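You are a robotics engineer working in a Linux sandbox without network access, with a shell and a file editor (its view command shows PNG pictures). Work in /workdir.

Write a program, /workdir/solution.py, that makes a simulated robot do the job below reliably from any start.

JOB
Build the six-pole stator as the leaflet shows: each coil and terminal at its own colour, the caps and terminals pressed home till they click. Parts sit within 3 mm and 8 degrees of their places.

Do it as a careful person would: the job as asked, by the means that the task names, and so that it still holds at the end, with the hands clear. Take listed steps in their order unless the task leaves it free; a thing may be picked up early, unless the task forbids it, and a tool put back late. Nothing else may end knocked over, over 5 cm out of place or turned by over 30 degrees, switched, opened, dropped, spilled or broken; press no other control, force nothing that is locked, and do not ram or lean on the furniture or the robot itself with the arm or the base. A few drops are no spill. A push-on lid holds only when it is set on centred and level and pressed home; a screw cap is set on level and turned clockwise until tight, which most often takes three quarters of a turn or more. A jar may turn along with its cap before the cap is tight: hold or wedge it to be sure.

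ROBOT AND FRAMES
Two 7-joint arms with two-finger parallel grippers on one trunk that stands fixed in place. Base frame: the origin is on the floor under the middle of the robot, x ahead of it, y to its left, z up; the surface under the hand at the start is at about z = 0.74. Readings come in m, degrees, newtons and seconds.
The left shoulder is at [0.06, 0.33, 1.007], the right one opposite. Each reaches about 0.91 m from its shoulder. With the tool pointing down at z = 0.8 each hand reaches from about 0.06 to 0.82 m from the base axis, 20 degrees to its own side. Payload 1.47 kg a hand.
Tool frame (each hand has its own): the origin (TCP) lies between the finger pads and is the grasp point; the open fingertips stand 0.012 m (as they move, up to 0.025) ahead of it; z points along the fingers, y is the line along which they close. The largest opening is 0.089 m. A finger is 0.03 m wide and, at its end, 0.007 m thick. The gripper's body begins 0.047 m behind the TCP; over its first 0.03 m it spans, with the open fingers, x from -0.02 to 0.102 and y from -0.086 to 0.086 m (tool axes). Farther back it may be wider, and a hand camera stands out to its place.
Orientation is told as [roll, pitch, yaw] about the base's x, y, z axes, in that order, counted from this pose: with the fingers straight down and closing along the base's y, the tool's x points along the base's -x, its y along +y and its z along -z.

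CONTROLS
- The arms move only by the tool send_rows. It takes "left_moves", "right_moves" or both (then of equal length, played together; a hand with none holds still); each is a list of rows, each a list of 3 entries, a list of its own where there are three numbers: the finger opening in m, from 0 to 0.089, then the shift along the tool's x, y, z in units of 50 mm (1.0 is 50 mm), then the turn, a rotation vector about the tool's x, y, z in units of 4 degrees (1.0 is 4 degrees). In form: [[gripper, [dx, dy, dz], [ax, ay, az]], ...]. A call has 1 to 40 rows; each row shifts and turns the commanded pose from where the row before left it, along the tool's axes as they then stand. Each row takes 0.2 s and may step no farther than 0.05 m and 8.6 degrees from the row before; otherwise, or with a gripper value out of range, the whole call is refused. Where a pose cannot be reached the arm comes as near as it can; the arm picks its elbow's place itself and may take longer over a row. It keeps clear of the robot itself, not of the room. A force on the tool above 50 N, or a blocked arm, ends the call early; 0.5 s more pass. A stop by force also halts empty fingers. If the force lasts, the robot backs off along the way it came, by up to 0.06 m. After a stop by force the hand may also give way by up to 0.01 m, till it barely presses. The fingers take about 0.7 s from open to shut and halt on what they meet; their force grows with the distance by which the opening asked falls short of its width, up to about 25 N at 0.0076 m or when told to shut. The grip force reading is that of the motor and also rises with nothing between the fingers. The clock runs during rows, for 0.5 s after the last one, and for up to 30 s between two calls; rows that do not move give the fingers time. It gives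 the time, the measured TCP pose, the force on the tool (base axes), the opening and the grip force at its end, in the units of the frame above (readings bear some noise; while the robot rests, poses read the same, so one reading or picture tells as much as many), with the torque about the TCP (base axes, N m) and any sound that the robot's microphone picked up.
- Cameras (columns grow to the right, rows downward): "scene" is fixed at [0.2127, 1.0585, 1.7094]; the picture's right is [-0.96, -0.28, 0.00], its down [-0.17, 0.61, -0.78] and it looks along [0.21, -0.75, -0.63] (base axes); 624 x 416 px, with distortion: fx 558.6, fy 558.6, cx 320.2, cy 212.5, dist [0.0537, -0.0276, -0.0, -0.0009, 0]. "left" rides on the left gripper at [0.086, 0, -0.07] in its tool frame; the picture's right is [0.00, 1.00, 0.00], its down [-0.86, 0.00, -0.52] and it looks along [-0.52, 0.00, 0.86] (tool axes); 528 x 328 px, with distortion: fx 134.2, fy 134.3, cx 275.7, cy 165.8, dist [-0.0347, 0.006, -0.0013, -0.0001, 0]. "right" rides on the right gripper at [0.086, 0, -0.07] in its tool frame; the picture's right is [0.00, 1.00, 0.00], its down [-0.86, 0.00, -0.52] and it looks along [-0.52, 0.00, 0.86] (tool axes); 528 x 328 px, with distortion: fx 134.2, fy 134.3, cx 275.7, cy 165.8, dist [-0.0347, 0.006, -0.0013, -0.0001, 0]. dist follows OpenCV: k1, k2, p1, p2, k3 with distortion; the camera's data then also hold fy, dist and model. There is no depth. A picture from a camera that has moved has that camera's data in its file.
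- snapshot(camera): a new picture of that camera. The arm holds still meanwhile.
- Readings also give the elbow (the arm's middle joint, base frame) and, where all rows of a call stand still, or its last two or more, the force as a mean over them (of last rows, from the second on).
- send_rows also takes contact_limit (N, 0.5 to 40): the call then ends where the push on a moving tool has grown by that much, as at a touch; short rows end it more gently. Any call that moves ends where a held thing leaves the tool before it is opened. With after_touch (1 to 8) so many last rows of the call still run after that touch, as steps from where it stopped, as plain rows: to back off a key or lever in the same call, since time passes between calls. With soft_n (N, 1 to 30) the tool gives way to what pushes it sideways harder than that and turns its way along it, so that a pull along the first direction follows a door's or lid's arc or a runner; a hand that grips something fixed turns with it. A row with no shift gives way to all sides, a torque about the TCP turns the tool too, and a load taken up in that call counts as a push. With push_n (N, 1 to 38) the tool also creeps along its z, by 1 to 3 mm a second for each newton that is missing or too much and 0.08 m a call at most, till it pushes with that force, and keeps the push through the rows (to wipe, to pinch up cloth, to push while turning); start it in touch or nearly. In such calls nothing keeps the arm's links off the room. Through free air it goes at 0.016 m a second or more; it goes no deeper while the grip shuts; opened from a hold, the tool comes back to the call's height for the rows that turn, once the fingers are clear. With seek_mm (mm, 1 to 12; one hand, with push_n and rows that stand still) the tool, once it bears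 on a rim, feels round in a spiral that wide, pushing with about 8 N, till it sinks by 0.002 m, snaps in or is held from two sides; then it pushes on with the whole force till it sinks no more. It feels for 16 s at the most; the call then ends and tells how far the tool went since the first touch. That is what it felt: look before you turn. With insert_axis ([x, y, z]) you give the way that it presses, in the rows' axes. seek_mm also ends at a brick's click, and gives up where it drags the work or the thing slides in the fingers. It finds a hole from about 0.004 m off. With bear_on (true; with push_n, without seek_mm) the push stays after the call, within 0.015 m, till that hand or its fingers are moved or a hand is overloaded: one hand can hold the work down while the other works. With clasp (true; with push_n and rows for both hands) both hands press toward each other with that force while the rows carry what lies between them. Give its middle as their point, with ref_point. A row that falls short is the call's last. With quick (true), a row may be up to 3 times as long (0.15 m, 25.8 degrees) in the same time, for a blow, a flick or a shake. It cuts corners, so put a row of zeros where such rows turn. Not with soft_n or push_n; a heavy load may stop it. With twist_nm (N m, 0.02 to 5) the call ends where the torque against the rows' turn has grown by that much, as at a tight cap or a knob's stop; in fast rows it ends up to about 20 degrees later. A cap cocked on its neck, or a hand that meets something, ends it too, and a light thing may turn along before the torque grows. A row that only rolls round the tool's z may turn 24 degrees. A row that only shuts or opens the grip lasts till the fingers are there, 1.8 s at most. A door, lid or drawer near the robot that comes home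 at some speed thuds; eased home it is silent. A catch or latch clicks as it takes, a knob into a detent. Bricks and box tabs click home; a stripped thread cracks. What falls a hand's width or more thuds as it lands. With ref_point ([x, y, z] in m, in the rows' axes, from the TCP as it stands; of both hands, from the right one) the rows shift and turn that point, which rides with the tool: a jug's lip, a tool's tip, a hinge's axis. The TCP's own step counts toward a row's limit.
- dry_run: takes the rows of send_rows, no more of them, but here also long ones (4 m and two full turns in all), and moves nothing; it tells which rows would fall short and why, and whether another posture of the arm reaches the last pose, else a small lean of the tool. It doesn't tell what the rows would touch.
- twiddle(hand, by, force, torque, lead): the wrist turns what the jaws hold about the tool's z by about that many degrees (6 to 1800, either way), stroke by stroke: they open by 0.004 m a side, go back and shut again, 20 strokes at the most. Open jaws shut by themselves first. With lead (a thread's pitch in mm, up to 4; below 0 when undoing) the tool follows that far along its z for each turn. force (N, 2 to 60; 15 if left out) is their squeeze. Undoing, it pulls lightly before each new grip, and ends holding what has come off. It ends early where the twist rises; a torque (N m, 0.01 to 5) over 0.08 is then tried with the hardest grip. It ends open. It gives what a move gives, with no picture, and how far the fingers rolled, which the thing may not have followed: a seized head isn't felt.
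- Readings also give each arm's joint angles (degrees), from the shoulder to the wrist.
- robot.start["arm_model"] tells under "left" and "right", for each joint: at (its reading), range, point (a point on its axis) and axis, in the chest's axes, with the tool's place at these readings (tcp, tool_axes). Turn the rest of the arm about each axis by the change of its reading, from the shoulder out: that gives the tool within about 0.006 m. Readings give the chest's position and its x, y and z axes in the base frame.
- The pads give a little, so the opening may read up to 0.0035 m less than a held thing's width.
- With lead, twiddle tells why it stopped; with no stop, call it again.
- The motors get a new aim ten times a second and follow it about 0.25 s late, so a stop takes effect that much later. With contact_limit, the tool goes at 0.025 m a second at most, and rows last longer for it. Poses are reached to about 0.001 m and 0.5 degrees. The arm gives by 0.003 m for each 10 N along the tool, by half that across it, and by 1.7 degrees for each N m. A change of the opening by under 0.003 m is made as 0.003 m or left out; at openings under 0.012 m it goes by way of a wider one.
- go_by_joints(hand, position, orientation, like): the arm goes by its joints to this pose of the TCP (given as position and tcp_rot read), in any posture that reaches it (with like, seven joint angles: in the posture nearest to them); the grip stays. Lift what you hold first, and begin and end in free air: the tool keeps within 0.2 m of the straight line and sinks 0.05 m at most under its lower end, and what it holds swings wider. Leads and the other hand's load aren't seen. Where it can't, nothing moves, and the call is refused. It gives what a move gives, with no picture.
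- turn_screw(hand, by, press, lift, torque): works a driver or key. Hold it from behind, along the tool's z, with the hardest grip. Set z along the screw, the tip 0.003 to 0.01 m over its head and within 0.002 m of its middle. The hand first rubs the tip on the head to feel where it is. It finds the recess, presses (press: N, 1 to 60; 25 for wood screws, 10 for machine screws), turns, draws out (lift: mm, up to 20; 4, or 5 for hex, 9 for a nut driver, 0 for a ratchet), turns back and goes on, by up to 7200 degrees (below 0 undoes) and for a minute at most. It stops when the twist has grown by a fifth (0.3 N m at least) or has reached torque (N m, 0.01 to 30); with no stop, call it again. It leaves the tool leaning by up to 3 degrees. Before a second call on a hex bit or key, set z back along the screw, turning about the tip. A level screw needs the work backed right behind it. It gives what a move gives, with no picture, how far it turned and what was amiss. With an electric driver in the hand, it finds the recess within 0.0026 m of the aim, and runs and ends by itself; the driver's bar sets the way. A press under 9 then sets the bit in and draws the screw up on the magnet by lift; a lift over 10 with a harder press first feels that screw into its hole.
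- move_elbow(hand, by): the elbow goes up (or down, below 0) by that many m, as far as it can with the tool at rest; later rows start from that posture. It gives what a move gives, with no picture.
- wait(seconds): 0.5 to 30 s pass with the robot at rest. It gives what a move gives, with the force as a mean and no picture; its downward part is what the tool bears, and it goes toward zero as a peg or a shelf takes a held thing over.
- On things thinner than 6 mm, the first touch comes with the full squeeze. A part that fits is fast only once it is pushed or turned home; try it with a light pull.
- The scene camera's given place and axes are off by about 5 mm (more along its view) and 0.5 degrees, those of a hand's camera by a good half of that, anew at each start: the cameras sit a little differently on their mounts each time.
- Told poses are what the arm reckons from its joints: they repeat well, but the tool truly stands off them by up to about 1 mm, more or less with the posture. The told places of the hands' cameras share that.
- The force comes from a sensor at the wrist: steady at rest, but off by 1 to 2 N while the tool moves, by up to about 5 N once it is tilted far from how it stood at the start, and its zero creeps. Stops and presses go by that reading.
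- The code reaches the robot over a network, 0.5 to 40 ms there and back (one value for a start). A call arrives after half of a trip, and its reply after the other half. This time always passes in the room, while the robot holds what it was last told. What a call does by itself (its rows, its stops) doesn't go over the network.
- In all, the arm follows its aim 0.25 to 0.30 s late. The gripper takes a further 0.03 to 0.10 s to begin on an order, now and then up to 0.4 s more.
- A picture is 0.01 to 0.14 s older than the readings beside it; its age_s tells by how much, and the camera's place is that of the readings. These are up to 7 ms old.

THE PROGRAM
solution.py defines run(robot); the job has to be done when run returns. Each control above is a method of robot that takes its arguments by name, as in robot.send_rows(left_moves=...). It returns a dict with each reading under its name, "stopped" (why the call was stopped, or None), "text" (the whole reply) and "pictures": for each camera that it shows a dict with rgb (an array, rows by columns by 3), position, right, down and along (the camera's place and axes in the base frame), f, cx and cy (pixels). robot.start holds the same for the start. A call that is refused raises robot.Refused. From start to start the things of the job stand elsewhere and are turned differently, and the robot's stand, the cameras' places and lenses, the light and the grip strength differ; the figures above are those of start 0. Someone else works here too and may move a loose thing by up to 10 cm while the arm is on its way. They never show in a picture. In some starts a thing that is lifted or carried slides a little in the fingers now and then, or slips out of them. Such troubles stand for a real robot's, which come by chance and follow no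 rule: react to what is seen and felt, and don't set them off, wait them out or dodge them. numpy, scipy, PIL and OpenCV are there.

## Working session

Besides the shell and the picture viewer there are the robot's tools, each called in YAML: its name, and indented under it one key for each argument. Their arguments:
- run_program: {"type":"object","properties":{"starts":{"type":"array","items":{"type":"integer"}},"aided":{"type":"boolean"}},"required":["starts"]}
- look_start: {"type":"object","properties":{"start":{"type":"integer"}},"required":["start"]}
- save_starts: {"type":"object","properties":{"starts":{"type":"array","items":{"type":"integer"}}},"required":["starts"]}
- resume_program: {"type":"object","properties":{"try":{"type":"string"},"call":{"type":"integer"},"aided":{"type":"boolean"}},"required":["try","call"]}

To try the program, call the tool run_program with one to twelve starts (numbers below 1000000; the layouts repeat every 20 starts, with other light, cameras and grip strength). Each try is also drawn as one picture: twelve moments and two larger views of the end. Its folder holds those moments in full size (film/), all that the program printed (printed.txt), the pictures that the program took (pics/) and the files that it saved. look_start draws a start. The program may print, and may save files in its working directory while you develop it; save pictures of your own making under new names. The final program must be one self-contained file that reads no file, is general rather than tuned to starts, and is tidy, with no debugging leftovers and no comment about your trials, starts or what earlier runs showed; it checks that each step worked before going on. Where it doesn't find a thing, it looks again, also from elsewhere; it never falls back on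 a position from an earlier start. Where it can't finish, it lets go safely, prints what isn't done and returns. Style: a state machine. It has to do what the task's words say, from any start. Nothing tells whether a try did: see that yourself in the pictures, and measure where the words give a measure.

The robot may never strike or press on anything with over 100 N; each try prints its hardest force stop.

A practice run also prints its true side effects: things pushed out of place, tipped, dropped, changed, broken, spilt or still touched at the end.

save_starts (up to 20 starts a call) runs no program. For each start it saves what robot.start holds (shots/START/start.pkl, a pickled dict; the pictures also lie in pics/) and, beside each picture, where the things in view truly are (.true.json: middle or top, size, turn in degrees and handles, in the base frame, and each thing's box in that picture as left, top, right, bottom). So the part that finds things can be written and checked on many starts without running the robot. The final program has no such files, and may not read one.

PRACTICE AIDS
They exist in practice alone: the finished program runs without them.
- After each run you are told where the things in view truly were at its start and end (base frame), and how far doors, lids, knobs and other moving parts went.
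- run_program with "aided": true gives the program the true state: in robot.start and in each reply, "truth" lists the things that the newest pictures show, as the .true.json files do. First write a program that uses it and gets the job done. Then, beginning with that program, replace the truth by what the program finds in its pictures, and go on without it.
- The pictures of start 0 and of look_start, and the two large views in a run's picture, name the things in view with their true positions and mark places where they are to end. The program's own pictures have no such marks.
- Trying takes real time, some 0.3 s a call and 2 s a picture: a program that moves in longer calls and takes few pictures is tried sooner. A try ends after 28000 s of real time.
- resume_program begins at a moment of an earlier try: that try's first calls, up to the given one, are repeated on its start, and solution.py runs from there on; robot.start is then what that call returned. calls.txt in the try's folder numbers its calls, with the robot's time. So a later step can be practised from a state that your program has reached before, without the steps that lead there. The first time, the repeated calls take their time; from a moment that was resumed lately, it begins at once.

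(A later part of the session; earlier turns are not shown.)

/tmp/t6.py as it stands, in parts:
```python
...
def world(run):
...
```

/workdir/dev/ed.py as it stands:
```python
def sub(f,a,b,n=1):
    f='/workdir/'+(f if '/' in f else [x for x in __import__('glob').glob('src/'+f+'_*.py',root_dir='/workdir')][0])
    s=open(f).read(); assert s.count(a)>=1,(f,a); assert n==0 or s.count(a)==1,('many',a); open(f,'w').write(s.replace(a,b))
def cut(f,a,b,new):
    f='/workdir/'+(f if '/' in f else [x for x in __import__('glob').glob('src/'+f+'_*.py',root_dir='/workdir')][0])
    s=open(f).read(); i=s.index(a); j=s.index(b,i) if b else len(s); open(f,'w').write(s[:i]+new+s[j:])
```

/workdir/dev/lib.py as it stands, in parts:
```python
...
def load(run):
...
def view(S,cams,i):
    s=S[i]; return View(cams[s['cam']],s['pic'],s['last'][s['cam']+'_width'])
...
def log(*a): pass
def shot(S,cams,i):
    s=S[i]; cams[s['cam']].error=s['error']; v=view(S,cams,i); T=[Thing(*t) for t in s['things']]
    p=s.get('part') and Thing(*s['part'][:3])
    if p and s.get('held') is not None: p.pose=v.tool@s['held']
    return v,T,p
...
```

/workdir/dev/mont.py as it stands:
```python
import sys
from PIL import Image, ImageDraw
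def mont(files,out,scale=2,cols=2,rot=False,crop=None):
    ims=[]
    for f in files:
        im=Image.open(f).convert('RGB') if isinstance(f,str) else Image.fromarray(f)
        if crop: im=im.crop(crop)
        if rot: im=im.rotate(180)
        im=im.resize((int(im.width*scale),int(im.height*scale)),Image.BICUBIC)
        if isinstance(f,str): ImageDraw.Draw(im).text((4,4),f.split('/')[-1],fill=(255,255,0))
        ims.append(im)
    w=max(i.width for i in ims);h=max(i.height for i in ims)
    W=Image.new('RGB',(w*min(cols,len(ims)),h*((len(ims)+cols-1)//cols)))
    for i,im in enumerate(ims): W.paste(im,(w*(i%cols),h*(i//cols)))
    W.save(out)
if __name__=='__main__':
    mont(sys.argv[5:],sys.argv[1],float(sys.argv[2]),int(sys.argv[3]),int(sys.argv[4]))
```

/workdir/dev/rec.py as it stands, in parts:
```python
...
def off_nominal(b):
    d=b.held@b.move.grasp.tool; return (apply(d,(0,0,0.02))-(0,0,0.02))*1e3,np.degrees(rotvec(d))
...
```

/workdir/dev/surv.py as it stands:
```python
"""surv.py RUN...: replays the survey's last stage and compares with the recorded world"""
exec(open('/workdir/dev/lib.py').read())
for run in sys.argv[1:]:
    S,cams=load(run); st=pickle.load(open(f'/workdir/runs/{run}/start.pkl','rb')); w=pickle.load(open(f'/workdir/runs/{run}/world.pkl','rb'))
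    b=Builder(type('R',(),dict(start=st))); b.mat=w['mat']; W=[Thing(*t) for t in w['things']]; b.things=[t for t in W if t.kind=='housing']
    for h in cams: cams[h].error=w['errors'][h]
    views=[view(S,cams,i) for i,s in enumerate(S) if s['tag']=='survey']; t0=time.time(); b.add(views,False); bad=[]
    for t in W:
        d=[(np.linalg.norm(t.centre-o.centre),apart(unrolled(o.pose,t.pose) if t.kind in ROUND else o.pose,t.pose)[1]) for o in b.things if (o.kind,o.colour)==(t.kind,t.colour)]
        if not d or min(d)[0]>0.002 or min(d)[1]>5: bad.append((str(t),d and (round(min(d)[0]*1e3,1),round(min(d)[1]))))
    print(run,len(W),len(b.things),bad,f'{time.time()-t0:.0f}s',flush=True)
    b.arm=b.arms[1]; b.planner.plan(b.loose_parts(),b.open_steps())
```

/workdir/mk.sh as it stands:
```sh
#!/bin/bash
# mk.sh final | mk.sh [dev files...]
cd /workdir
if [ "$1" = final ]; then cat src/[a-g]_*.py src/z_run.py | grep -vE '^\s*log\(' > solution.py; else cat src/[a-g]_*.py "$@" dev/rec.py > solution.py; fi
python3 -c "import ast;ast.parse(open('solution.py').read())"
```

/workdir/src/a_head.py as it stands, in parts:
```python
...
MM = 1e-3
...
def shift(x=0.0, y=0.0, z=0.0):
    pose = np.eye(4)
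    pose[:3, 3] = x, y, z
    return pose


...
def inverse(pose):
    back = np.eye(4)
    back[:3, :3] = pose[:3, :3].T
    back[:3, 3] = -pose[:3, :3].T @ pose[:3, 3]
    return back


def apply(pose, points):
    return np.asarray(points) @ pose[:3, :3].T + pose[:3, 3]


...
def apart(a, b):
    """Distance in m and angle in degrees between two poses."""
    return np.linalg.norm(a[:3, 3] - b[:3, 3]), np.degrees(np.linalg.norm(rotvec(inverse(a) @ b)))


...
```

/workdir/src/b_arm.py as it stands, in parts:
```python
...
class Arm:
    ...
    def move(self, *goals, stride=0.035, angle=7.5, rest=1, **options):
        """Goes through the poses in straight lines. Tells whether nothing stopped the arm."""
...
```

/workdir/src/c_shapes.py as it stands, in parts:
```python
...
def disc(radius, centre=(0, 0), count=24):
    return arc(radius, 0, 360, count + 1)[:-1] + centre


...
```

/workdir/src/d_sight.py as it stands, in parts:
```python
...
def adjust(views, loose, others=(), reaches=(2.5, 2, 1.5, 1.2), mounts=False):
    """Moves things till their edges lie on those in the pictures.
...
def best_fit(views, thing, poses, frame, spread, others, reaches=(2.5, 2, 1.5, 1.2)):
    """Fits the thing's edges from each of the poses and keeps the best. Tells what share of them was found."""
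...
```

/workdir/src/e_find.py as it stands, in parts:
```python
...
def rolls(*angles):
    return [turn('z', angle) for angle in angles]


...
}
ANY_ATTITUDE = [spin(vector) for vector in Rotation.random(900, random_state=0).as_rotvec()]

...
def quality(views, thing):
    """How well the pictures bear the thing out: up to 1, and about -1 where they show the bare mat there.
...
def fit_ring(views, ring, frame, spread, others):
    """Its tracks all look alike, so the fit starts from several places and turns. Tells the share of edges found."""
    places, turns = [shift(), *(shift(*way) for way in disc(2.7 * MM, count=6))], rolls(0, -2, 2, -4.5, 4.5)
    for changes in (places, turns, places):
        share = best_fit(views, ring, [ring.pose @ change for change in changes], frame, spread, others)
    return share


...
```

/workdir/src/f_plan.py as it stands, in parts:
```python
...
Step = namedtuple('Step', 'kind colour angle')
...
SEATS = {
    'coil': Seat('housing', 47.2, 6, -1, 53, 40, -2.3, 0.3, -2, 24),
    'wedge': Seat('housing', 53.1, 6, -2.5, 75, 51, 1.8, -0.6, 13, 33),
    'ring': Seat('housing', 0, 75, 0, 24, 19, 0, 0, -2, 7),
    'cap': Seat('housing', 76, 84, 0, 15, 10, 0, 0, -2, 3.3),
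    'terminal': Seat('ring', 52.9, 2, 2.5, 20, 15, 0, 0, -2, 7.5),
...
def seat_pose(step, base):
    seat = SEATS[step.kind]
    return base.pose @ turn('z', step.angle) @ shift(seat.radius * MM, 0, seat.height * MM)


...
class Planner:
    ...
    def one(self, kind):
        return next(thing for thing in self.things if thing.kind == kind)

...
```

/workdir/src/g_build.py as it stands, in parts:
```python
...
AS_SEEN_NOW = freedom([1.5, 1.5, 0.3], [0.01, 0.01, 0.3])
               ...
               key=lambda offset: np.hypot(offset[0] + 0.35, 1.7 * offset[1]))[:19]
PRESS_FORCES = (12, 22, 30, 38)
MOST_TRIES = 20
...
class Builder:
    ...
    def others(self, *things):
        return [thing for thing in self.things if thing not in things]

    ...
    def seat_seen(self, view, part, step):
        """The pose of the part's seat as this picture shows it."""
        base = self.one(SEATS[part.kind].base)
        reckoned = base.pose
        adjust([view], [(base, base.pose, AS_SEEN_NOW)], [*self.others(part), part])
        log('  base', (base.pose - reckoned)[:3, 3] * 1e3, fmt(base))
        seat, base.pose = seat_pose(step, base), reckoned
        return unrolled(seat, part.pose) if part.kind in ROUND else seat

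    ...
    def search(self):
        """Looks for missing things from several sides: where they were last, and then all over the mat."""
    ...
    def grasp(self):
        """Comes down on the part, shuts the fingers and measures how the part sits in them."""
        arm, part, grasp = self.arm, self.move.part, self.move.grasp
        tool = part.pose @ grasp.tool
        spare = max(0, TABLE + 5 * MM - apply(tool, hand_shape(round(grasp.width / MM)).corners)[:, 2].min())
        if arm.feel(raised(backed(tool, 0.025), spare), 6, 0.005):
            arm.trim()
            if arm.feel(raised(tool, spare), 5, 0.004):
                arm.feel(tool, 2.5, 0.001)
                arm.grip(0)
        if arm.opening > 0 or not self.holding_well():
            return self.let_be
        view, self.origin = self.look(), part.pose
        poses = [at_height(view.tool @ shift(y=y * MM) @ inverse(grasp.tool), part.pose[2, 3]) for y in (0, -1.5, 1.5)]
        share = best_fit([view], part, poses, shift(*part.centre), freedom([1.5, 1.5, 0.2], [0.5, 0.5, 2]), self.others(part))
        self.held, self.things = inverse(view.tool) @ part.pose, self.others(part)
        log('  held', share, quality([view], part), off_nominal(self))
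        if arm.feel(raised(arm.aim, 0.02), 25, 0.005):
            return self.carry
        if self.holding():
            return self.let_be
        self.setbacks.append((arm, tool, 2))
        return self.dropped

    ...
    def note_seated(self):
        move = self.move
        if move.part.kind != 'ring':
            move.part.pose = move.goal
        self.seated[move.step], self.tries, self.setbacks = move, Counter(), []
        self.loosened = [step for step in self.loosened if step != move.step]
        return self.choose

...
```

View /tmp/a.png

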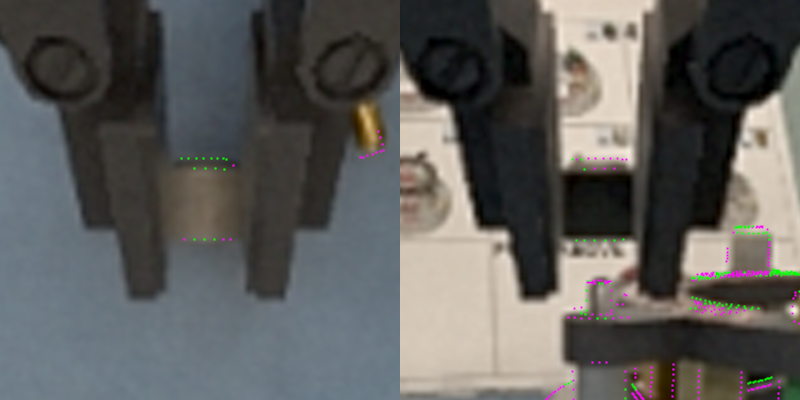

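```bash
cd /workdir; cp -r src /tmp/src_020; python3 - <<'EOF'
exec(open('/workdir/dev/ed.py').read())
sub('g',"""        adjust([view], [(base, base.pose, AS_SEEN_NOW)], [*self.others(part), part])
""","""        best_fit([view], base, [reckoned @ place for place in NEARBY], reckoned, AS_SEEN_NOW, [*self.others(part), part])
""")
sub('e',"""ANY_ATTITUDE = [""","""NEARBY = [shift(), *(shift(*way) for way in disc(2.5 * MM, count=6))]
ANY_ATTITUDE = [""")
sub('e',"""    places, turns = [shift(), *(shift(*way) for way in disc(2.7 * MM, count=6))], rolls(0, -2, 2, -4.5, 4.5)
    for changes in (places, turns, places):""","""    for changes in (NEARBY, rolls(0, -2, 2, -4.5, 4.5), NEARBY):""")
sub('g',"""        self.held, self.things = inverse(view.tool) @ part.pose, self.others(part)
        log('  held', share, quality([view], part), off_nominal(self))
""","""        self.held, self.things = inverse(view.tool) @ part.pose, self.others(part)
        log('  held', share, quality([view], part), off_nominal(self))
        if part.kind != 'terminal':
            self.held = shift(*(PADS - apply(self.held @ grasp.tool, PADS)) * CAMERA_SHARE) @ self.held
""")
sub('g',"""PRESS_FORCES =""","""# The pads centre what they hold, so an offset that a picture shows between them is partly the camera's own error.
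# A terminal's socket is measured from just as near, and there the error cancels.
PADS, CAMERA_SHARE = np.array([0, 0, 0.02]), np.array([0.3, 0.85, 0])
PRESS_FORCES =""")
sub('g',"""        if move.part.kind != 'ring':
            move.part.pose = move.goal
""","""        move.part.pose = seat_pose(move.step, self.one(SEATS[move.step.kind].base))
""")
EOF
cat > /tmp/t43.py <<'EOF'
exec(open('/workdir/dev/lib.py').read())
for run in ['020_start145','020_start135','020_start143','020_start134','020_start138']:
    S,cams=load(run); D=[]; t0=time.time()
    for i,s in enumerate(S):
        if s['tag']=='align':
            v,T,p=shot(S,cams,i); kind=SEATS[p.kind].base; h=[t for t in T if t.kind==kind][0]; h0=h.pose
            if kind=='ring': h0=h.pose=seat_pose(Step('ring','',0),[t for t in T if t.kind=='housing'][0])
            step=Step(*s['part'][5]); a=adjust([v],[(h,h0,AS_SEEN_NOW)],T+[p])[0]; s1=seat_pose(step,h)
            b=best_fit([v],h,[h0@q for q in NEARBY],h0,AS_SEEN_NOW,T+[p]); s2=seat_pose(step,h)
            D.append(f'{p.kind[:2]} {apart(s1,s2)[0]*1e3:.1f} {a:.2f}/{b:.2f}')
    print(run,round(time.time()-t0),' | '.join(D))
EOF
python3 /tmp/t43.py
```

```text
020_start145 5 co 0.0 0.88/0.89 | co 0.0 0.79/0.79 | co 0.0 0.82/0.82 | co 0.0 0.87/0.87 | co 0.0 0.81/0.81 | co 0.0 0.83/0.83 | we 0.0 0.77/0.77 | we 0.0 0.73/0.74 | we 0.0 0.74/0.75 | we 0.1 0.79/0.79 | we 0.0 0.74/0.75 | we 0.0 0.76/0.76 | ri 0.0 0.88/0.88 | ca 0.0 0.68/0.69 | ca 0.0 0.92/0.93 | ca 0.0 0.80/0.81 | ca 0.0 0.74/0.74 | te 0.1 0.86/0.86 | te 0.6 0.57/0.60 | te 0.2 0.86/0.86
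020_start135 5 co 0.0 0.80/0.80 | co 0.0 0.70/0.71 | co 0.0 0.72/0.72 | co 0.0 0.84/0.84 | co 0.0 0.81/0.82 | co 0.0 0.81/0.81 | we 0.0 0.78/0.78 | we 0.0 0.79/0.79 | we 0.0 0.80/0.80 | we 0.0 0.84/0.84 | we 0.0 0.69/0.70 | we 0.0 0.62/0.63 | ri 0.0 0.73/0.73 | ca 0.0 0.54/0.55 | ca 0.0 0.80/0.82 | ca 0.1 0.66/0.69 | te 0.0 0.73/0.73 | te 0.1 0.77/0.77 | te 0.5 0.53/0.53
020_start143 5 co 0.0 0.80/0.80 | co 0.0 0.80/0.80 | co 0.0 0.75/0.75 | co 0.0 0.83/0.83 | co 0.0 0.85/0.86 | co 0.0 0.74/0.76 | we 0.0 0.83/0.83 | we 0.0 0.76/0.77 | we 0.0 0.77/0.77 | we 0.0 0.76/0.77 | we 0.0 0.79/0.79 | we 0.0 0.72/0.72 | ri 0.0 0.82/0.82 | ca 0.1 0.61/0.62 | ca 0.0 0.86/0.87 | ca 0.1 0.77/0.79 | te 0.0 0.82/0.82 | te 0.1 0.83/0.83 | te 0.1 0.66/0.67
020_start134 4 co 0.0 0.81/0.82 | co 0.0 0.85/0.85 | co 0.0 0.83/0.83 | co 0.0 0.86/0.86 | co 0.0 0.79/0.79 | co 0.0 0.81/0.82 | we 0.0 0.81/0.81 | we 0.0 0.77/0.77 | we 0.0 0.76/0.76 | we 0.0 0.78/0.79 | we 0.0 0.74/0.75 | we 0.0 0.78/0.78 | ri 0.0 0.80/0.80 | ca 0.0 0.64/0.64 | ca 0.0 0.72/0.72 | ca 0.1 0.75/0.76 | te 0.1 0.71/0.72 | te 0.1 0.75/0.75 | te 0.0 0.89/0.89
020_start138 5 co 0.0 0.73/0.73 | co 0.0 0.73/0.73 | co 0.0 0.75/0.75 | co 0.0 0.81/0.82 | co 0.0 0.72/0.73 | co 0.0 0.71/0.71 | we 0.0 0.67/0.68 | we 0.1 0.70/0.71 | we 0.0 0.69/0.69 | we 0.0 0.67/0.68 | we 0.0 0.60/0.60 | we 0.0 0.67/0.67 | ri 0.0 0.78/0.79 | ca 0.0 0.82/0.82 | ca 0.1 0.68/0.71 | ca 0.0 0.80/0.82 | te 0.1 0.84/0.84 | te 0.1 0.80/0.80 | te 0.0 0.89/0.89 | te 0.0 0.48/0.49
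```

```bash
cd /workdir; cat > /tmp/t44.py <<'EOF'
import glob,re,pickle,numpy as np
for d in sorted(glob.glob('/workdir/runs/01[0-69]_*')+glob.glob('/workdir/runs/020_*')):
    try: L=open(d+'/log.txt').read().split('\n'); h=[t for t in pickle.load(open(d+'/world.pkl','rb'))['things'] if t[0]=='housing'][0][2][:2,3]*1e3
    except Exception: continue
    if any('FORCED' in l for l in L): continue
    for i,l in enumerate(L):
        if l.startswith('STATE dropped'):
            j=max(k for k in range(i) if L[k].startswith('STATE')); p=max(k for k in range(i) if L[k].startswith('  plan'))
            pos=[x for x in L[j:i] if 'send' in x or 'go_b' in x]
            m=re.search(r'n(\d+) \[ *([-\d.]+) +([-\d.]+) +([-\d.]+)',pos[-1]) if pos else None
            start=[float(x) for x in L[p][23:].split()[:2]]
            nxt=[x for x in L[i:] if x.startswith('    added')][:1]
            stop=[re.search(r'row (\d+)',x)[1]+'/'+re.search(r' n(\d+)',x)[1] for x in pos if 'left the' in x]
            print(d[-12:],l[14:40],L[j][6:12],stop,'from',(start-h).round(),'at',m and (np.array([float(m[2]),float(m[3])])-h).round(),m and round(float(m[4])-740),'->',nxt and re.sub(' +',' ',nxt[0][10:75]), nxt and (np.array([float(x) for x in nxt[0][26:].split()[:2]])-h).round())
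EOF
python3 /tmp/t44.py | cut -c1-230
```

```text
/015_start48 ('wedge', 120) carry  ['4/4'] from [ 49. 212.] at [ 48. 212.] 102 -> [] []
/015_start48 ('red terminal', 210) carry  ['4/4'] from [-188. -166.] at [-161. -193.] 47 -> [] []
/016_start64 ('red coil', 30) carry  ['4/4'] from [ -8. 256.] at [ -8. 255.] 102 -> [] []
/016_start64 ('red coil', 30) carry  ['5/16'] from [ -7. 254.] at [ -1. 225.] 187 -> [] []
/016_start67 ('green coil', 150) carry  ['4/4'] from [ 54. 236.] at [ 53. 235.] 101 -> [] []
/016_start67 ('green coil', 150) carry  ['4/4'] from [ 51. 236.] at [ 51. 236.] 101 -> [] []
/016_start67 ('ring', 0) carry  ['8/16'] from [  -3. -246.] at [  24. -115.] 132 -> [] []
/016_start67 ('ring', 0) carry  ['7/16'] from [   1. -192.] at [ 27. -93.] 132 -> [] []
/016_start79 ('green coil', 330) carry  ['11/28'] from [122. 149.] at [96. 91.] 189 -> [] []
/016_start79 ('green coil', 330) carry  ['4/4'] from [-170.  148.] at [-170.  148.] 102 -> [] []
019_start124 ('yellow coil', 270) carry  ['6/16'] from [-133.  196.] at [-105.  139.] 189 -> yellow coil 408.0 218.9 16.7 yaw -132.7 tilt 90.5 0.73 [-112.  199.]
019_start125 ('yellow coil', 90) grasp  ['4/4'] from [-131.   80.] at [-131.   79.] 103 -> yellow coil 339.5 97.3 0.0 yaw 0.4 tilt 0.0 0.69 [-131.   78.]
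019_start125 ('wedge', 60) carry  ['1/40'] from [ 63. 138.] at [ 62. 138.] 108 -> wedge 531.7 159.1 0.0 yaw -162.5 tilt 0.0 0.71 [ 62. 140.]
019_start125 ('wedge', 60) grasp  ['4/4'] from [ 62. 140.] at [ 61. 139.] 102 -> wedge 531.2 159.1 0.0 yaw -163.1 tilt 0.0 0.76 [ 61. 140.]
019_start125 ('wedge', 60) grasp  ['4/4'] from [ 61. 140.] at [ 61. 139.] 103 -> wedge 530.2 159.0 -0.0 yaw -163.4 tilt 0.0 0.73 [ 60. 140.]
019_start125 ('ring', 0) carry  ['12/16'] from [  56. -293.] at [ 44. -45.] 133 -> ring 491.5 -121.2 -0.0 yaw 20.7 tilt 0.0 0.87 [  21. -141.]
019_start125 ('red terminal', 210) carry  ['19/40'] from [-176. -148.] at [-144. -110.] 155 -> red terminal 470.2 17.9 4.8 yaw 128.3 tilt 90.4 0.4 [ 0. -2.]
019_start127 ('green terminal', None) carry  ['4/20'] from [ -38. -171.] at [ -11. -170.] 128 -> green terminal 456.3 -197.1 7.0 yaw 2.7 tilt 90.0 0.77 [  36. -167.]
019_start128 ('wedge', 120) carry  ['32/40'] from [-53. 364.] at [-19. 123.] 189 -> wedge 410.9 75.9 8.6 yaw -119.0 tilt 88.7 0.81 [-10. 156.]
019_start128 ('wedge', None) grasp  ['4/4'] from [-10. 156.] at [ 18. 204.] 50 -> wedge 410.8 76.2 8.5 yaw -118.8 tilt 89.1 0.76 [-10. 157.]
019_start128 ('wedge', None) grasp  ['4/4'] from [-76. 109.] at [-50. 158.] 50 -> wedge 343.9 29.8 8.6 yaw -117.8 tilt 88.7 0.78 [-77. 110.]
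019_start128 ('wedge', None) grasp  ['4/4'] from [-77. 110.] at [-51. 158.] 50 -> wedge 343.3 30.0 8.4 yaw -117.9 tilt 88.9 0.8 [-77. 110.]
019_start128 ('wedge', None) grasp  ['4/4'] from [-77. 110.] at [-51. 159.] 50 -> wedge 343.0 30.0 8.5 yaw -117.2 tilt 89.0 0.77 [-78. 110.]
019_start128 ('wedge', None) grasp  ['4/4'] from [-78. 110.] at [-52. 159.] 49 -> wedge 342.0 31.1 8.6 yaw -114.8 tilt 88.8 0.79 [-79. 112.]
019_start128 ('wedge', None) grasp  ['4/4'] from [-79. 112.] at [-56. 161.] 50 -> wedge 341.8 31.5 8.5 yaw -114.4 tilt 88.5 0.79 [-79. 112.]
019_start128 ('wedge', None) grasp  ['4/4'] from [-79. 112.] at [-56. 161.] 49 -> wedge 341.4 31.6 8.3 yaw -114.6 tilt 88.8 0.78 [-79. 112.]
019_start128 ('wedge', None) grasp  ['4/4'] from [-79. 112.] at [-56. 161.] 50 -> wedge 340.6 32.0 8.5 yaw -114.3 tilt 89.1 0.74 [-80. 112.]
019_start128 ('wedge', None) grasp  ['4/4'] from [-80. 112.] at [-57. 162.] 50 -> wedge 339.6 32.6 8.4 yaw -114.4 tilt 88.6 0.77 [-81. 113.]
019_start128 ('wedge', None) grasp  ['4/4'] from [-81. 113.] at [-58. 163.] 50 -> wedge 339.2 33.2 8.4 yaw -114.1 tilt 88.7 0.78 [-81. 114.]
019_start128 ('wedge', None) grasp  ['4/4'] from [-81. 114.] at [-59. 163.] 50 -> wedge 337.6 33.5 8.4 yaw -112.8 tilt 89.0 0.8 [-83. 114.]
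019_start128 ('wedge', None) grasp  ['4/4'] from [-83. 114.] at [-61. 163.] 50 -> wedge 336.7 33.6 8.6 yaw -113.1 tilt 89.2 0.75 [-84. 114.]
019_start128 ('wedge', None) grasp  ['4/4'] from [-84. 114.] at [-62. 164.] 49 -> wedge 336.4 33.8 8.5 yaw -113.0 tilt 88.7 0.78 [-84. 114.]
019_start128 ('wedge', None) grasp  ['4/4'] from [-84. 114.] at [-63. 165.] 50 -> wedge 335.2 34.9 8.1 yaw -112.7 tilt 88.8 0.76 [-85. 115.]
019_start128 ('wedge', None) grasp  ['4/4'] from [-85. 115.] at [-64. 166.] 50 -> wedge 334.3 35.6 8.1 yaw -112.3 tilt 88.9 0.81 [-86. 116.]
019_start128 ('wedge', None) grasp  ['4/4'] from [-86. 116.] at [-64. 167.] 50 -> wedge 333.8 35.8 8.8 yaw -112.2 tilt 89.1 0.74 [-87. 116.]
019_start128 ('wedge', None) grasp  ['4/4'] from [-87. 116.] at [-65. 166.] 50 -> wedge 333.6 36.6 8.4 yaw -112.2 tilt 88.5 0.78 [-87. 117.]
019_start128 ('wedge', None) grasp  ['4/4'] from [-87. 117.] at [-66. 167.] 49 -> wedge 332.6 36.9 8.4 yaw -112.1 tilt 88.7 0.77 [-88. 117.]
019_start128 ('wedge', None) grasp  ['4/4'] from [-88. 117.] at [-67. 168.] 50 -> wedge 332.3 37.1 8.5 yaw -111.8 tilt 89.0 0.76 [-88. 118.]
019_start130 ('cap', -112) carry  ['11/16'] from [ -32. -299.] at [ -32. -174.] 136 -> cap 515.0 -237.9 0.0 yaw -13.1 tilt 0.0 0.76 [  -5. -309.]
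020_start134 ('wedge', 60) grasp  ['4/4'] from [-17. 258.] at [-17. 257.] 101 -> wedge 404.2 325.7 0.0 yaw 65.3 tilt 0.0 0.73 [-16. 256.]
020_start136 ('cap', 0) carry  ['6/15'] from [ -24. -301.] at [  10. -173.] 62 -> cap 514.9 -250.1 7.5 yaw 13.4 tilt 90.0 0.78 [  -5. -221.]
020_start139 ('wedge', 120) carry  ['1/38'] from [ 15. 262.] at [ 14. 259.] 102 -> wedge 536.0 331.9 -0.0 yaw -93.0 tilt 0.0 0.75 [ 15. 262.]
020_start139 ('ring', 0) grasp  ['4/4'] from [  41. -220.] at [   6. -185.] 47 -> ring 562.2 -150.9 -0.0 yaw 77.7 tilt 0.0 0.9 [  42. -221.]
020_start139 ('red terminal', 210) carry  ['22/26'] from [ -19. -144.] at [ -55. -113.] 154 -> red terminal 481.8 -72.4 7.0 yaw -177.1 tilt 90.0 0.76 [ -39. -143.]
020_start147 ('green coil', 150) carry  ['5/15'] from [ 55. 236.] at [ 24. 163.] 102 -> green coil 468.1 185.9 -0.0 yaw -154.7 tilt 0.0 0.72 [ 48. 215.]
```

```bash
cd /workdir; ./mk.sh dev/p_drop.py; python3 dev/surv.py 020_start133 | tail -1
```

```text
020_start133 22 22 [('leaflet', (np.float64(6.8), 2))] 27s
```

run_program:
  starts: [160,161,162,163,164,165,166,167]
  aided: true

```text
start 160: the program ran to its end; ended at 1495 s after 757 calls; force stops 0; side effects: none; picture: runs/021_start160/film.png
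truly, at the start (base frame, m): yellow-topped pole coil middle [0.427, -0.053, 0.774], turned 85.0 degrees; green-topped pole coil middle [0.719, 0.137, 0.774], turned -173.0 degrees; red-topped pole coil middle [0.403, 0.274, 0.774], turned 95.0 degrees; yellow-topped pole coil middle [0.701, 0.015, 0.774], turned -52.0 degrees; green-topped pole coil middle [0.504, 0.197, 0.774], turned 56.0 degrees; red-topped pole coil middle [0.588, 0.221, 0.774], turned 140.0 degrees; cream pole wedge middle [0.538, 0.092, 0.774], turned -48.0 degrees; cream pole wedge middle [0.46, 0.144, 0.774], turned -84.0 degrees; cream pole wedge middle [0.574, 0.357, 0.774], turned 156.0 degrees; cream pole wedge middle [0.711, 0.348, 0.774], turned -133.0 degrees; cream pole wedge middle [0.689, 0.457, 0.774], turned 60.0 degrees; cream pole wedge middle [0.593, 0.291, 0.774], turned -4.0 degrees; black connection ring middle [0.645, -0.268, 0.747], turned 73.0 degrees; white push cap middle [0.636, -0.468, 0.747], turned -4.0 degrees; white push cap middle [0.568, -0.482, 0.747], turned -177.0 degrees; white push cap middle [0.73, -0.458, 0.747], turned -121.0 degrees
truly, at the end (base frame, m): yellow-topped pole coil middle [0.57, 0.018, 0.78], turned 90.0 degrees; green-topped pole coil middle [0.528, -0.006, 0.78], turned 150.0 degrees; red-topped pole coil middle [0.527, -0.054, 0.78], turned -150.0 degrees; yellow-topped pole coil middle [0.57, -0.078, 0.78], turned -89.0 degrees; green-topped pole coil middle [0.612, -0.055, 0.78], turned -30.0 degrees; red-topped pole coil middle [0.612, -0.006, 0.78], turned 30.0 degrees; cream pole wedge middle [0.595, 0.015, 0.78], turned 59.0 degrees; cream pole wedge middle [0.621, -0.03, 0.78], turned 0.0 degrees; cream pole wedge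 middle [0.518, -0.03, 0.78], turned -180.0 degrees; cream pole wedge middle [0.543, -0.075, 0.78], turned -120.0 degrees; cream pole wedge middle [0.595, -0.075, 0.78], turned -60.0 degrees; cream pole wedge middle [0.544, 0.015, 0.78], turned 121.0 degrees; black connection ring middle [0.58, -0.031, 0.821], turned -90.0 degrees; white push cap middle [0.668, -0.019, 0.747], turned 123.0 degrees; white push cap middle [0.646, -0.03, 0.831], turned 178.0 degrees; white push cap middle [0.542, -0.101, 0.831], turned -26.0 degrees
Not done: cap at 112 degrees, red terminal at 210 degrees, green terminal at 180 degrees, yellow terminal at 150 degrees

start 161: the program ran to its end; ended at 2433 s after 1161 calls; force stops 0; side effects: none; picture: runs/021_start161/film.png
truly, at the start (base frame, m): yellow-topped pole coil middle [0.292, 0.081, 0.774], turned 46.0 degrees; green-topped pole coil middle [0.371, 0.246, 0.774], turned 108.0 degrees; red-topped pole coil middle [0.299, 0.355, 0.774], turned -151.0 degrees; yellow-topped pole coil middle [0.438, 0.111, 0.774], turned -124.0 degrees; green-topped pole coil middle [0.339, 0.16, 0.774], turned 13.0 degrees; red-topped pole coil middle [0.439, 0.353, 0.774], turned 53.0 degrees; cream pole wedge middle [0.48, 0.204, 0.774], turned 137.0 degrees; cream pole wedge middle [0.289, -0.079, 0.774], turned -19.0 degrees; cream pole wedge middle [0.342, 0.025, 0.774], turned 80.0 degrees; cream pole wedge middle [0.643, 0.365, 0.774], turned 112.0 degrees; cream pole wedge middle [0.494, 0.154, 0.774], turned 27.0 degrees; cream pole wedge middle [0.622, 0.088, 0.774], turned -127.0 degrees; black connection ring middle [0.506, -0.231, 0.747], turned -100.0 degrees; white push cap middle [0.444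, -0.391, 0.747], turned 79.0 degrees; white push cap middle [0.391, -0.388, 0.747], turned 162.0 degrees; white push cap middle [0.522, -0.357, 0.747], turned -175.0 degrees
truly, at the end (base frame, m): yellow-topped pole coil middle [0.47, 0.018, 0.78], turned 89.0 degrees; green-topped pole coil middle [0.428, -0.005, 0.78], turned 151.0 degrees; red-topped pole coil middle [0.428, -0.054, 0.78], turned -149.0 degrees; yellow-topped pole coil middle [0.47, -0.079, 0.78], turned -91.0 degrees; green-topped pole coil middle [0.512, -0.054, 0.78], turned -30.0 degrees; red-topped pole coil middle [0.512, -0.006, 0.78], turned 30.0 degrees; cream pole wedge middle [0.419, -0.03, 0.78], turned -179.0 degrees; cream pole wedge middle [0.444, 0.016, 0.78], turned 120.0 degrees; cream pole wedge middle [0.496, -0.075, 0.78], turned -61.0 degrees; cream pole wedge middle [0.496, 0.016, 0.78], turned 60.0 degrees; cream pole wedge middle [0.444, -0.075, 0.78], turned -120.0 degrees; black connection ring middle [0.481, -0.03, 0.821], turned -90.0 degrees; white push cap middle [0.442, -0.1, 0.831], turned 2.0 degrees; white push cap middle [0.442, 0.041, 0.831], turned -97.0 degrees; white push cap middle [0.546, -0.03, 0.831], turned -140.0 degrees; yellow phase terminal middle [0.395, -0.116, 0.735], turned -98.0 degrees
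Not done: yellow terminal at 150 degrees

start 162: the program ran to its end; ended at 1921 s after 1049 calls; force stops 0; side effects: none; picture: runs/021_start162/film.png
truly, at the start (base frame, m): yellow-topped pole coil middle [0.319, 0.053, 0.774], turned -13.0 degrees; green-topped pole coil middle [0.387, 0.12, 0.774], turned 178.0 degrees; red-topped pole coil middle [0.369, 0.4, 0.774], turned 4.0 degrees; yellow-topped pole coil middle [0.426, 0.192, 0.774], turned 157.0 degrees; green-topped pole coil middle [0.342, 0.203, 0.774], turned 88.0 degrees; red-topped pole coil middle [0.429, 0.296, 0.774], turned -97.0 degrees; cream pole wedge middle [0.325, -0.007, 0.774], turned 133.0 degrees; cream pole wedge middle [0.573, 0.188, 0.774], turned -88.0 degrees; cream pole wedge middle [0.608, -0.195, 0.774], turned -54.0 degrees; cream pole wedge middle [0.31, 0.308, 0.774], turned -40.0 degrees; cream pole wedge middle [0.556, 0.125, 0.774], turned 143.0 degrees; cream pole wedge middle [0.494, 0.236, 0.774], turned 76.0 degrees; black connection ring middle [0.482, -0.223, 0.747], turned -75.0 degrees; white push cap middle [0.428, -0.349, 0.747], turned -171.0 degrees; white push cap middle [0.573, -0.371, 0.747], turned -73.0 degrees; yellow phase terminal middle [0.29, -0.303, 0.747], turned -82.0 degrees
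truly, at the end (base frame, m): yellow-topped pole coil middle [0.47, -0.078, 0.78], turned -90.0 degrees; green-topped pole coil middle [0.428, -0.005, 0.78], turned 150.0 degrees; red-topped pole coil middle [0.429, -0.054, 0.78], turned -151.0 degrees; yellow-topped pole coil middle [0.47, 0.019, 0.78], turned 90.0 degrees; green-topped pole coil middle [0.511, -0.054, 0.78], turned -30.0 degrees; red-topped pole coil middle [0.512, -0.006, 0.78], turned 31.0 degrees; cream pole wedge middle [0.419, -0.031, 0.78], turned 178.0 degrees; cream pole wedge middle [0.445, -0.075, 0.78], turned -120.0 degrees; cream pole wedge middle [0.496, -0.076, 0.78], turned -60.0 degrees; cream pole wedge middle [0.444, 0.016, 0.78], turned 120.0 degrees; cream pole wedge middle [0.523, -0.03, 0.78], turned 0.0 degrees; cream pole wedge middle [0.496, 0.015, 0.78], turned 62.0 degrees; black connection ring middle [0.48, -0.03, 0.821], turned -90.0 degrees; white push cap middle [0.441, 0.04, 0.831], turned 58.0 degrees; white push cap middle [0.441, -0.1, 0.831], turned -64.0 degrees; green phase terminal middle [0.416, -0.03, 0.835], turned 104.0 degrees
Done.

start 163: the program ran to its end; ended at 655 s after 274 calls; force stops 1, the hardest at 50 N; side effects: none; picture: runs/021_start163/film.png
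truly, at the start (base frame, m): yellow-topped pole coil middle [0.322, 0.113, 0.774], turned 103.0 degrees; green-topped pole coil middle [0.511, 0.16, 0.774], turned 164.0 degrees; red-topped pole coil middle [0.347, 0.355, 0.774], turned -40.0 degrees; yellow-topped pole coil middle [0.516, 0.089, 0.774], turned 85.0 degrees; green-topped pole coil middle [0.447, 0.139, 0.774], turned 158.0 degrees; red-topped pole coil middle [0.348, 0.27, 0.774], turned -46.0 degrees; cream pole wedge middle [0.312, 0.014, 0.774], turned -45.0 degrees; cream pole wedge middle [0.572, 0.257, 0.774], turned -10.0 degrees; cream pole wedge middle [0.627, -0.081, 0.774], turned 10.0 degrees; cream pole wedge middle [0.703, 0.381, 0.774], turned 145.0 degrees; cream pole wedge middle [0.52, 0.273, 0.774], turned -98.0 degrees; cream pole wedge middle [0.503, 0.389, 0.774], turned -9.0 degrees; black connection ring middle [0.542, -0.229, 0.747], turned 159.0 degrees; white push cap middle [0.52, -0.364, 0.747], turned 72.0 degrees; white push cap middle [0.414, -0.48, 0.747], turned 6.0 degrees; white push cap middle [0.589, -0.386, 0.747], turned 14.0 degrees
truly, at the end (base frame, m): yellow-topped pole coil middle [0.47, -0.079, 0.78], turned -90.0 degrees; green-topped pole coil middle [0.511, 0.16, 0.774], turned 164.0 degrees; red-topped pole coil middle [0.347, 0.355, 0.774], turned -40.0 degrees; yellow-topped pole coil middle [0.318, 0.14, 0.757], turned -91.0 degrees; green-topped pole coil middle [0.447, 0.139, 0.774], turned 158.0 degrees; red-topped pole coil middle [0.348, 0.27, 0.774], turned -46.0 degrees; cream pole wedge middle [0.312, 0.014, 0.774], turned -45.0 degrees; cream pole wedge middle [0.572, 0.257, 0.774], turned -10.0 degrees; cream pole wedge middle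 [0.627, -0.081, 0.774], turned 10.0 degrees; cream pole wedge middle [0.52, 0.273, 0.774], turned -98.0 degrees; cream pole wedge middle [0.503, 0.389, 0.774], turned -9.0 degrees; black connection ring middle [0.542, -0.229, 0.747], turned 159.0 degrees; white push cap middle [0.52, -0.364, 0.747], turned 72.0 degrees; white push cap middle [0.414, -0.48, 0.747], turned 6.0 degrees; white push cap middle [0.589, -0.386, 0.747], turned 14.0 degrees; yellow phase terminal middle [0.29, -0.291, 0.747], turned -31.0 degrees
Not done: yellow coil at 90 degrees, green coil at 150 degrees, green coil at 330 degrees, red coil at 30 degrees, red coil at 210 degrees, wedge at 0 degrees, wedge at 60 degrees, wedge at 120 degrees, wedge at 180 degrees, wedge at 240 degrees, wedge at 300 degrees, ring at 0 degrees, cap at 0 degrees, cap at 112 degrees, cap at -112 degrees, red terminal at 210 degrees, green terminal at 180 degrees, yellow terminal at 150 degrees

start 164: the program ran to its end; ended at 2020 s after 1019 calls; force stops 0; side effects: none; picture: runs/021_start164/film.png
truly, at the start (base frame, m): yellow-topped pole coil middle [0.388, 0.215, 0.774], turned -32.0 degrees; green-topped pole coil middle [0.515, 0.175, 0.774], turned -125.0 degrees; red-topped pole coil middle [0.351, 0.375, 0.774], turned -68.0 degrees; yellow-topped pole coil middle [0.386, 0.112, 0.774], turned -86.0 degrees; green-topped pole coil middle [0.348, 0.28, 0.774], turned -68.0 degrees; red-topped pole coil middle [0.513, 0.277, 0.774], turned 25.0 degrees; cream pole wedge middle [0.617, 0.315, 0.774], turned -141.0 degrees; cream pole wedge middle [0.605, 0.401, 0.774], turned 28.0 degrees; cream pole wedge middle [0.522, 0.364, 0.774], turned -14.0 degrees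; cream pole wedge middle [0.588, 0.231, 0.774], turned 50.0 degrees; cream pole wedge middle [0.755, 0.327, 0.774], turned -52.0 degrees; cream pole wedge middle [0.454, 0.208, 0.774], turned -143.0 degrees; black connection ring middle [0.561, -0.19, 0.747], turned -81.0 degrees; white push cap middle [0.448, -0.305, 0.747], turned 135.0 degrees; white push cap middle [0.501, -0.348, 0.747], turned 10.0 degrees; white push cap middle [0.562, -0.309, 0.747], turned 110.0 degrees
truly, at the end (base frame, m): yellow-topped pole coil middle [0.52, 0.068, 0.78], turned 90.0 degrees; green-topped pole coil middle [0.479, 0.044, 0.78], turned 152.0 degrees; red-topped pole coil middle [0.478, -0.004, 0.78], turned -150.0 degrees; yellow-topped pole coil middle [0.52, -0.028, 0.78], turned -90.0 degrees; green-topped pole coil middle [0.562, -0.004, 0.78], turned -30.0 degrees; red-topped pole coil middle [0.562, 0.045, 0.78], turned 30.0 degrees; cream pole wedge middle [0.545, 0.064, 0.78], turned 60.0 degrees; cream pole wedge middle [0.494, -0.025, 0.78], turned -120.0 degrees; cream pole wedge middle [0.494, 0.065, 0.78], turned 121.0 degrees; cream pole wedge middle [0.546, -0.026, 0.78], turned -60.0 degrees; cream pole wedge middle [0.47, 0.02, 0.78], turned -180.0 degrees; cream pole wedge middle [0.572, 0.021, 0.78], turned 1.0 degrees; black connection ring middle [0.53, 0.02, 0.821], turned -90.0 degrees; yellow phase terminal middle [0.341, -0.287, 0.747], turned 154.0 degrees; green phase terminal middle [0.371, 0.079, 0.747], turned -87.0 degrees; red phase terminal middle [0.4, -0.195, 0.764], turned -90.0 degrees
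Not done: cap at -112 degrees, red terminal at 210 degrees, green terminal at 180 degrees, yellow terminal at 150 degrees

start 165: the program ran to its end; ended at 1126 s after 528 calls; force stops 0; side effects: none; picture: runs/021_start165/film.png
truly, at the start (base frame, m): yellow-topped pole coil middle [0.375, 0.177, 0.774], turned 175.0 degrees; green-topped pole coil middle [0.438, 0.263, 0.774], turned -2.0 degrees; red-topped pole coil middle [0.49, 0.321, 0.774], turned -177.0 degrees; yellow-topped pole coil middle [0.341, 0.099, 0.774], turned 0.0 degrees; green-topped pole coil middle [0.293, 0.292, 0.774], turned 7.0 degrees; red-topped pole coil middle [0.555, 0.328, 0.774], turned 147.0 degrees; cream pole wedge middle [0.583, 0.043, 0.774], turned -30.0 degrees; cream pole wedge middle [0.534, 0.157, 0.774], turned -164.0 degrees; cream pole wedge middle [0.289, -0.006, 0.774], turned -27.0 degrees; cream pole wedge middle [0.306, 0.444, 0.774], turned -65.0 degrees; cream pole wedge middle [0.372, 0.242, 0.774], turned -85.0 degrees; cream pole wedge middle [0.596, 0.125, 0.774], turned -67.0 degrees; black connection ring middle [0.52, -0.213, 0.747], turned -85.0 degrees; white push cap middle [0.408, -0.127, 0.747], turned -33.0 degrees; white push cap middle [0.395, -0.327, 0.747], turned -106.0 degrees; white push cap middle [0.735, -0.181, 0.747], turned 149.0 degrees
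truly, at the end (base frame, m): yellow-topped pole coil middle [0.471, -0.028, 0.78], turned -93.0 degrees; green-topped pole coil middle [0.428, 0.045, 0.78], turned 150.0 degrees; red-topped pole coil middle [0.444, 0.008, 0.781], turned 149.0 degrees; yellow-topped pole coil middle [0.47, 0.069, 0.78], turned 90.0 degrees; green-topped pole coil middle [0.511, -0.004, 0.78], turned -30.0 degrees; red-topped pole coil middle [0.512, 0.044, 0.78], turned 30.0 degrees; cream pole wedge middle [0.325, 0.121, 0.774], turned 0.0 degrees; cream pole wedge middle [0.534, 0.157, 0.774], turned -164.0 degrees; cream pole wedge middle [0.289, -0.006, 0.774], turned -27.0 degrees; cream pole wedge middle [0.306, 0.444, 0.774], turned -65.0 degrees; cream pole wedge middle [0.372, 0.242, 0.774], turned -85.0 degrees; cream pole wedge middle [0.596, 0.125, 0.774], turned -67.0 degrees; black connection ring middle [0.52, -0.213, 0.747], turned -85.0 degrees; white push cap middle [0.408, -0.127, 0.747], turned -33.0 degrees; white push cap middle [0.395, -0.327, 0.747], turned -106.0 degrees; white push cap middle [0.735, -0.181, 0.747], turned 149.0 degrees
Not done: red coil at 210 degrees, wedge at 0 degrees, wedge at 60 degrees, wedge at 120 degrees, wedge at 180 degrees, wedge at 240 degrees, wedge at 300 degrees, ring at 0 degrees, cap at 0 degrees, cap at 112 degrees, cap at -112 degrees, red terminal at 210 degrees, green terminal at 180 degrees, yellow terminal at 150 degrees

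start 166: the program ran to its end; ended at 1486 s after 698 calls; force stops 0; side effects: none; picture: runs/021_start166/film.png
truly, at the start (base frame, m): yellow-topped pole coil middle [0.36, 0.012, 0.774], turned -40.0 degrees; green-topped pole coil middle [0.475, 0.226, 0.774], turned -166.0 degrees; red-topped pole coil middle [0.399, 0.178, 0.774], turned -46.0 degrees; yellow-topped pole coil middle [0.547, 0.085, 0.774], turned 7.0 degrees; green-topped pole coil middle [0.341, 0.114, 0.774], turned 3.0 degrees; red-topped pole coil middle [0.586, 0.305, 0.774], turned -62.0 degrees; cream pole wedge middle [0.718, 0.198, 0.774], turned -158.0 degrees; cream pole wedge middle [0.481, 0.152, 0.774], turned 142.0 degrees; cream pole wedge middle [0.581, 0.03, 0.774], turned 71.0 degrees; cream pole wedge middle [0.639, 0.152, 0.774], turned -131.0 degrees; cream pole wedge middle [0.656, 0.254, 0.774], turned 99.0 degrees; cream pole wedge middle [0.359, 0.245, 0.774], turned 128.0 degrees; black connection ring middle [0.55, -0.29, 0.747], turned 9.0 degrees; white push cap middle [0.435, -0.434, 0.747], turned 27.0 degrees; white push cap middle [0.561, -0.483, 0.747], turned 5.0 degrees; white push cap middle [0.541, -0.407, 0.747], turned -77.0 degrees
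truly, at the end (base frame, m): yellow-topped pole coil middle [0.52, -0.129, 0.78], turned -90.0 degrees; green-topped pole coil middle [0.478, -0.055, 0.78], turned 150.0 degrees; red-topped pole coil middle [0.478, -0.104, 0.78], turned -150.0 degrees; yellow-topped pole coil middle [0.52, -0.031, 0.78], turned 90.0 degrees; green-topped pole coil middle [0.562, -0.105, 0.78], turned -29.0 degrees; red-topped pole coil middle [0.562, -0.055, 0.78], turned 30.0 degrees; cream pole wedge middle [0.494, -0.034, 0.78], turned 120.0 degrees; cream pole wedge middle [0.547, -0.035, 0.78], turned 60.0 degrees; cream pole wedge middle [0.523, -0.073, 0.771], turned -170.0 degrees; cream pole wedge middle [0.57, -0.08, 0.78], turned 0.0 degrees; cream pole wedge middle [0.468, -0.079, 0.78], turned 180.0 degrees; cream pole wedge middle [0.494, -0.125, 0.78], turned -120.0 degrees; black connection ring middle [0.55, -0.29, 0.747], turned 9.0 degrees; white push cap middle [0.435, -0.434, 0.747], turned 27.0 degrees; white push cap middle [0.561, -0.483, 0.747], turned 5.0 degrees; white push cap middle [0.541, -0.407, 0.747], turned -77.0 degrees
Not done: wedge at 300 degrees, ring at 0 degrees, cap at 0 degrees, cap at 112 degrees, cap at -112 degrees, red terminal at 210 degrees, green terminal at 180 degrees, yellow terminal at 150 degrees

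start 167: the program ran to its end; ended at 991 s after 428 calls; force stops 0; side effects: none; picture: runs/021_start167/film.png
truly, at the start (base frame, m): yellow-topped pole coil middle [0.249, 0.122, 0.774], turned 80.0 degrees; green-topped pole coil middle [0.473, 0.205, 0.774], turned -150.0 degrees; red-topped pole coil middle [0.422, 0.343, 0.774], turned 53.0 degrees; yellow-topped pole coil middle [0.419, 0.114, 0.774], turned -108.0 degrees; green-topped pole coil middle [0.282, 0.221, 0.774], turned 52.0 degrees; red-topped pole coil middle [0.537, 0.253, 0.774], turned 161.0 degrees; cream pole wedge middle [0.357, 0.141, 0.774], turned 55.0 degrees; cream pole wedge middle [0.259, -0.063, 0.774], turned -97.0 degrees; cream pole wedge middle [0.347, 0.332, 0.774], turned 138.0 degrees; cream pole wedge middle [0.27, 0.015, 0.774], turned -147.0 degrees; cream pole wedge middle [0.456, 0.416, 0.774], turned -161.0 degrees; cream pole wedge middle [0.275, 0.311, 0.774], turned -125.0 degrees; black connection ring middle [0.427, -0.276, 0.747], turned -86.0 degrees; white push cap middle [0.532, -0.279, 0.747], turned -63.0 degrees; white push cap middle [0.515, -0.427, 0.747], turned 77.0 degrees; white push cap middle [0.568, -0.258, 0.747], turned -33.0 degrees
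truly, at the end (base frame, m): yellow-topped pole coil middle [0.421, 0.018, 0.78], turned 92.0 degrees; green-topped pole coil middle [0.382, -0.042, 0.778], turned -84.0 degrees; red-topped pole coil middle [0.422, 0.343, 0.774], turned 53.0 degrees; yellow-topped pole coil middle [0.42, -0.079, 0.78], turned -90.0 degrees; green-topped pole coil middle [0.461, -0.054, 0.78], turned -29.0 degrees; red-topped pole coil middle [0.537, 0.253, 0.774], turned 161.0 degrees; cream pole wedge middle [0.357, 0.141, 0.774], turned 55.0 degrees; cream pole wedge middle [0.259, -0.063, 0.774], turned -97.0 degrees; cream pole wedge middle [0.347, 0.332, 0.774], turned 138.0 degrees; cream pole wedge middle [0.27, 0.015, 0.774], turned -147.0 degrees; cream pole wedge middle [0.456, 0.416, 0.774], turned -161.0 degrees; cream pole wedge middle [0.275, 0.311, 0.774], turned -125.0 degrees; black connection ring middle [0.427, -0.276, 0.747], turned -86.0 degrees; white push cap middle [0.532, -0.279, 0.747], turned -63.0 degrees; white push cap middle [0.515, -0.427, 0.747], turned 77.0 degrees; white push cap middle [0.568, -0.258, 0.747], turned -33.0 degrees
Not done: green coil at 150 degrees, red coil at 30 degrees, red coil at 210 degrees, wedge at 0 degrees, wedge at 60 degrees, wedge at 120 degrees, wedge at 180 degrees, wedge at 240 degrees, wedge at 300 degrees, ring at 0 degrees, cap at 0 degrees, cap at 112 degrees, cap at -112 degrees, red terminal at 210 degrees, green terminal at 180 degrees, yellow terminal at 150 degrees
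```

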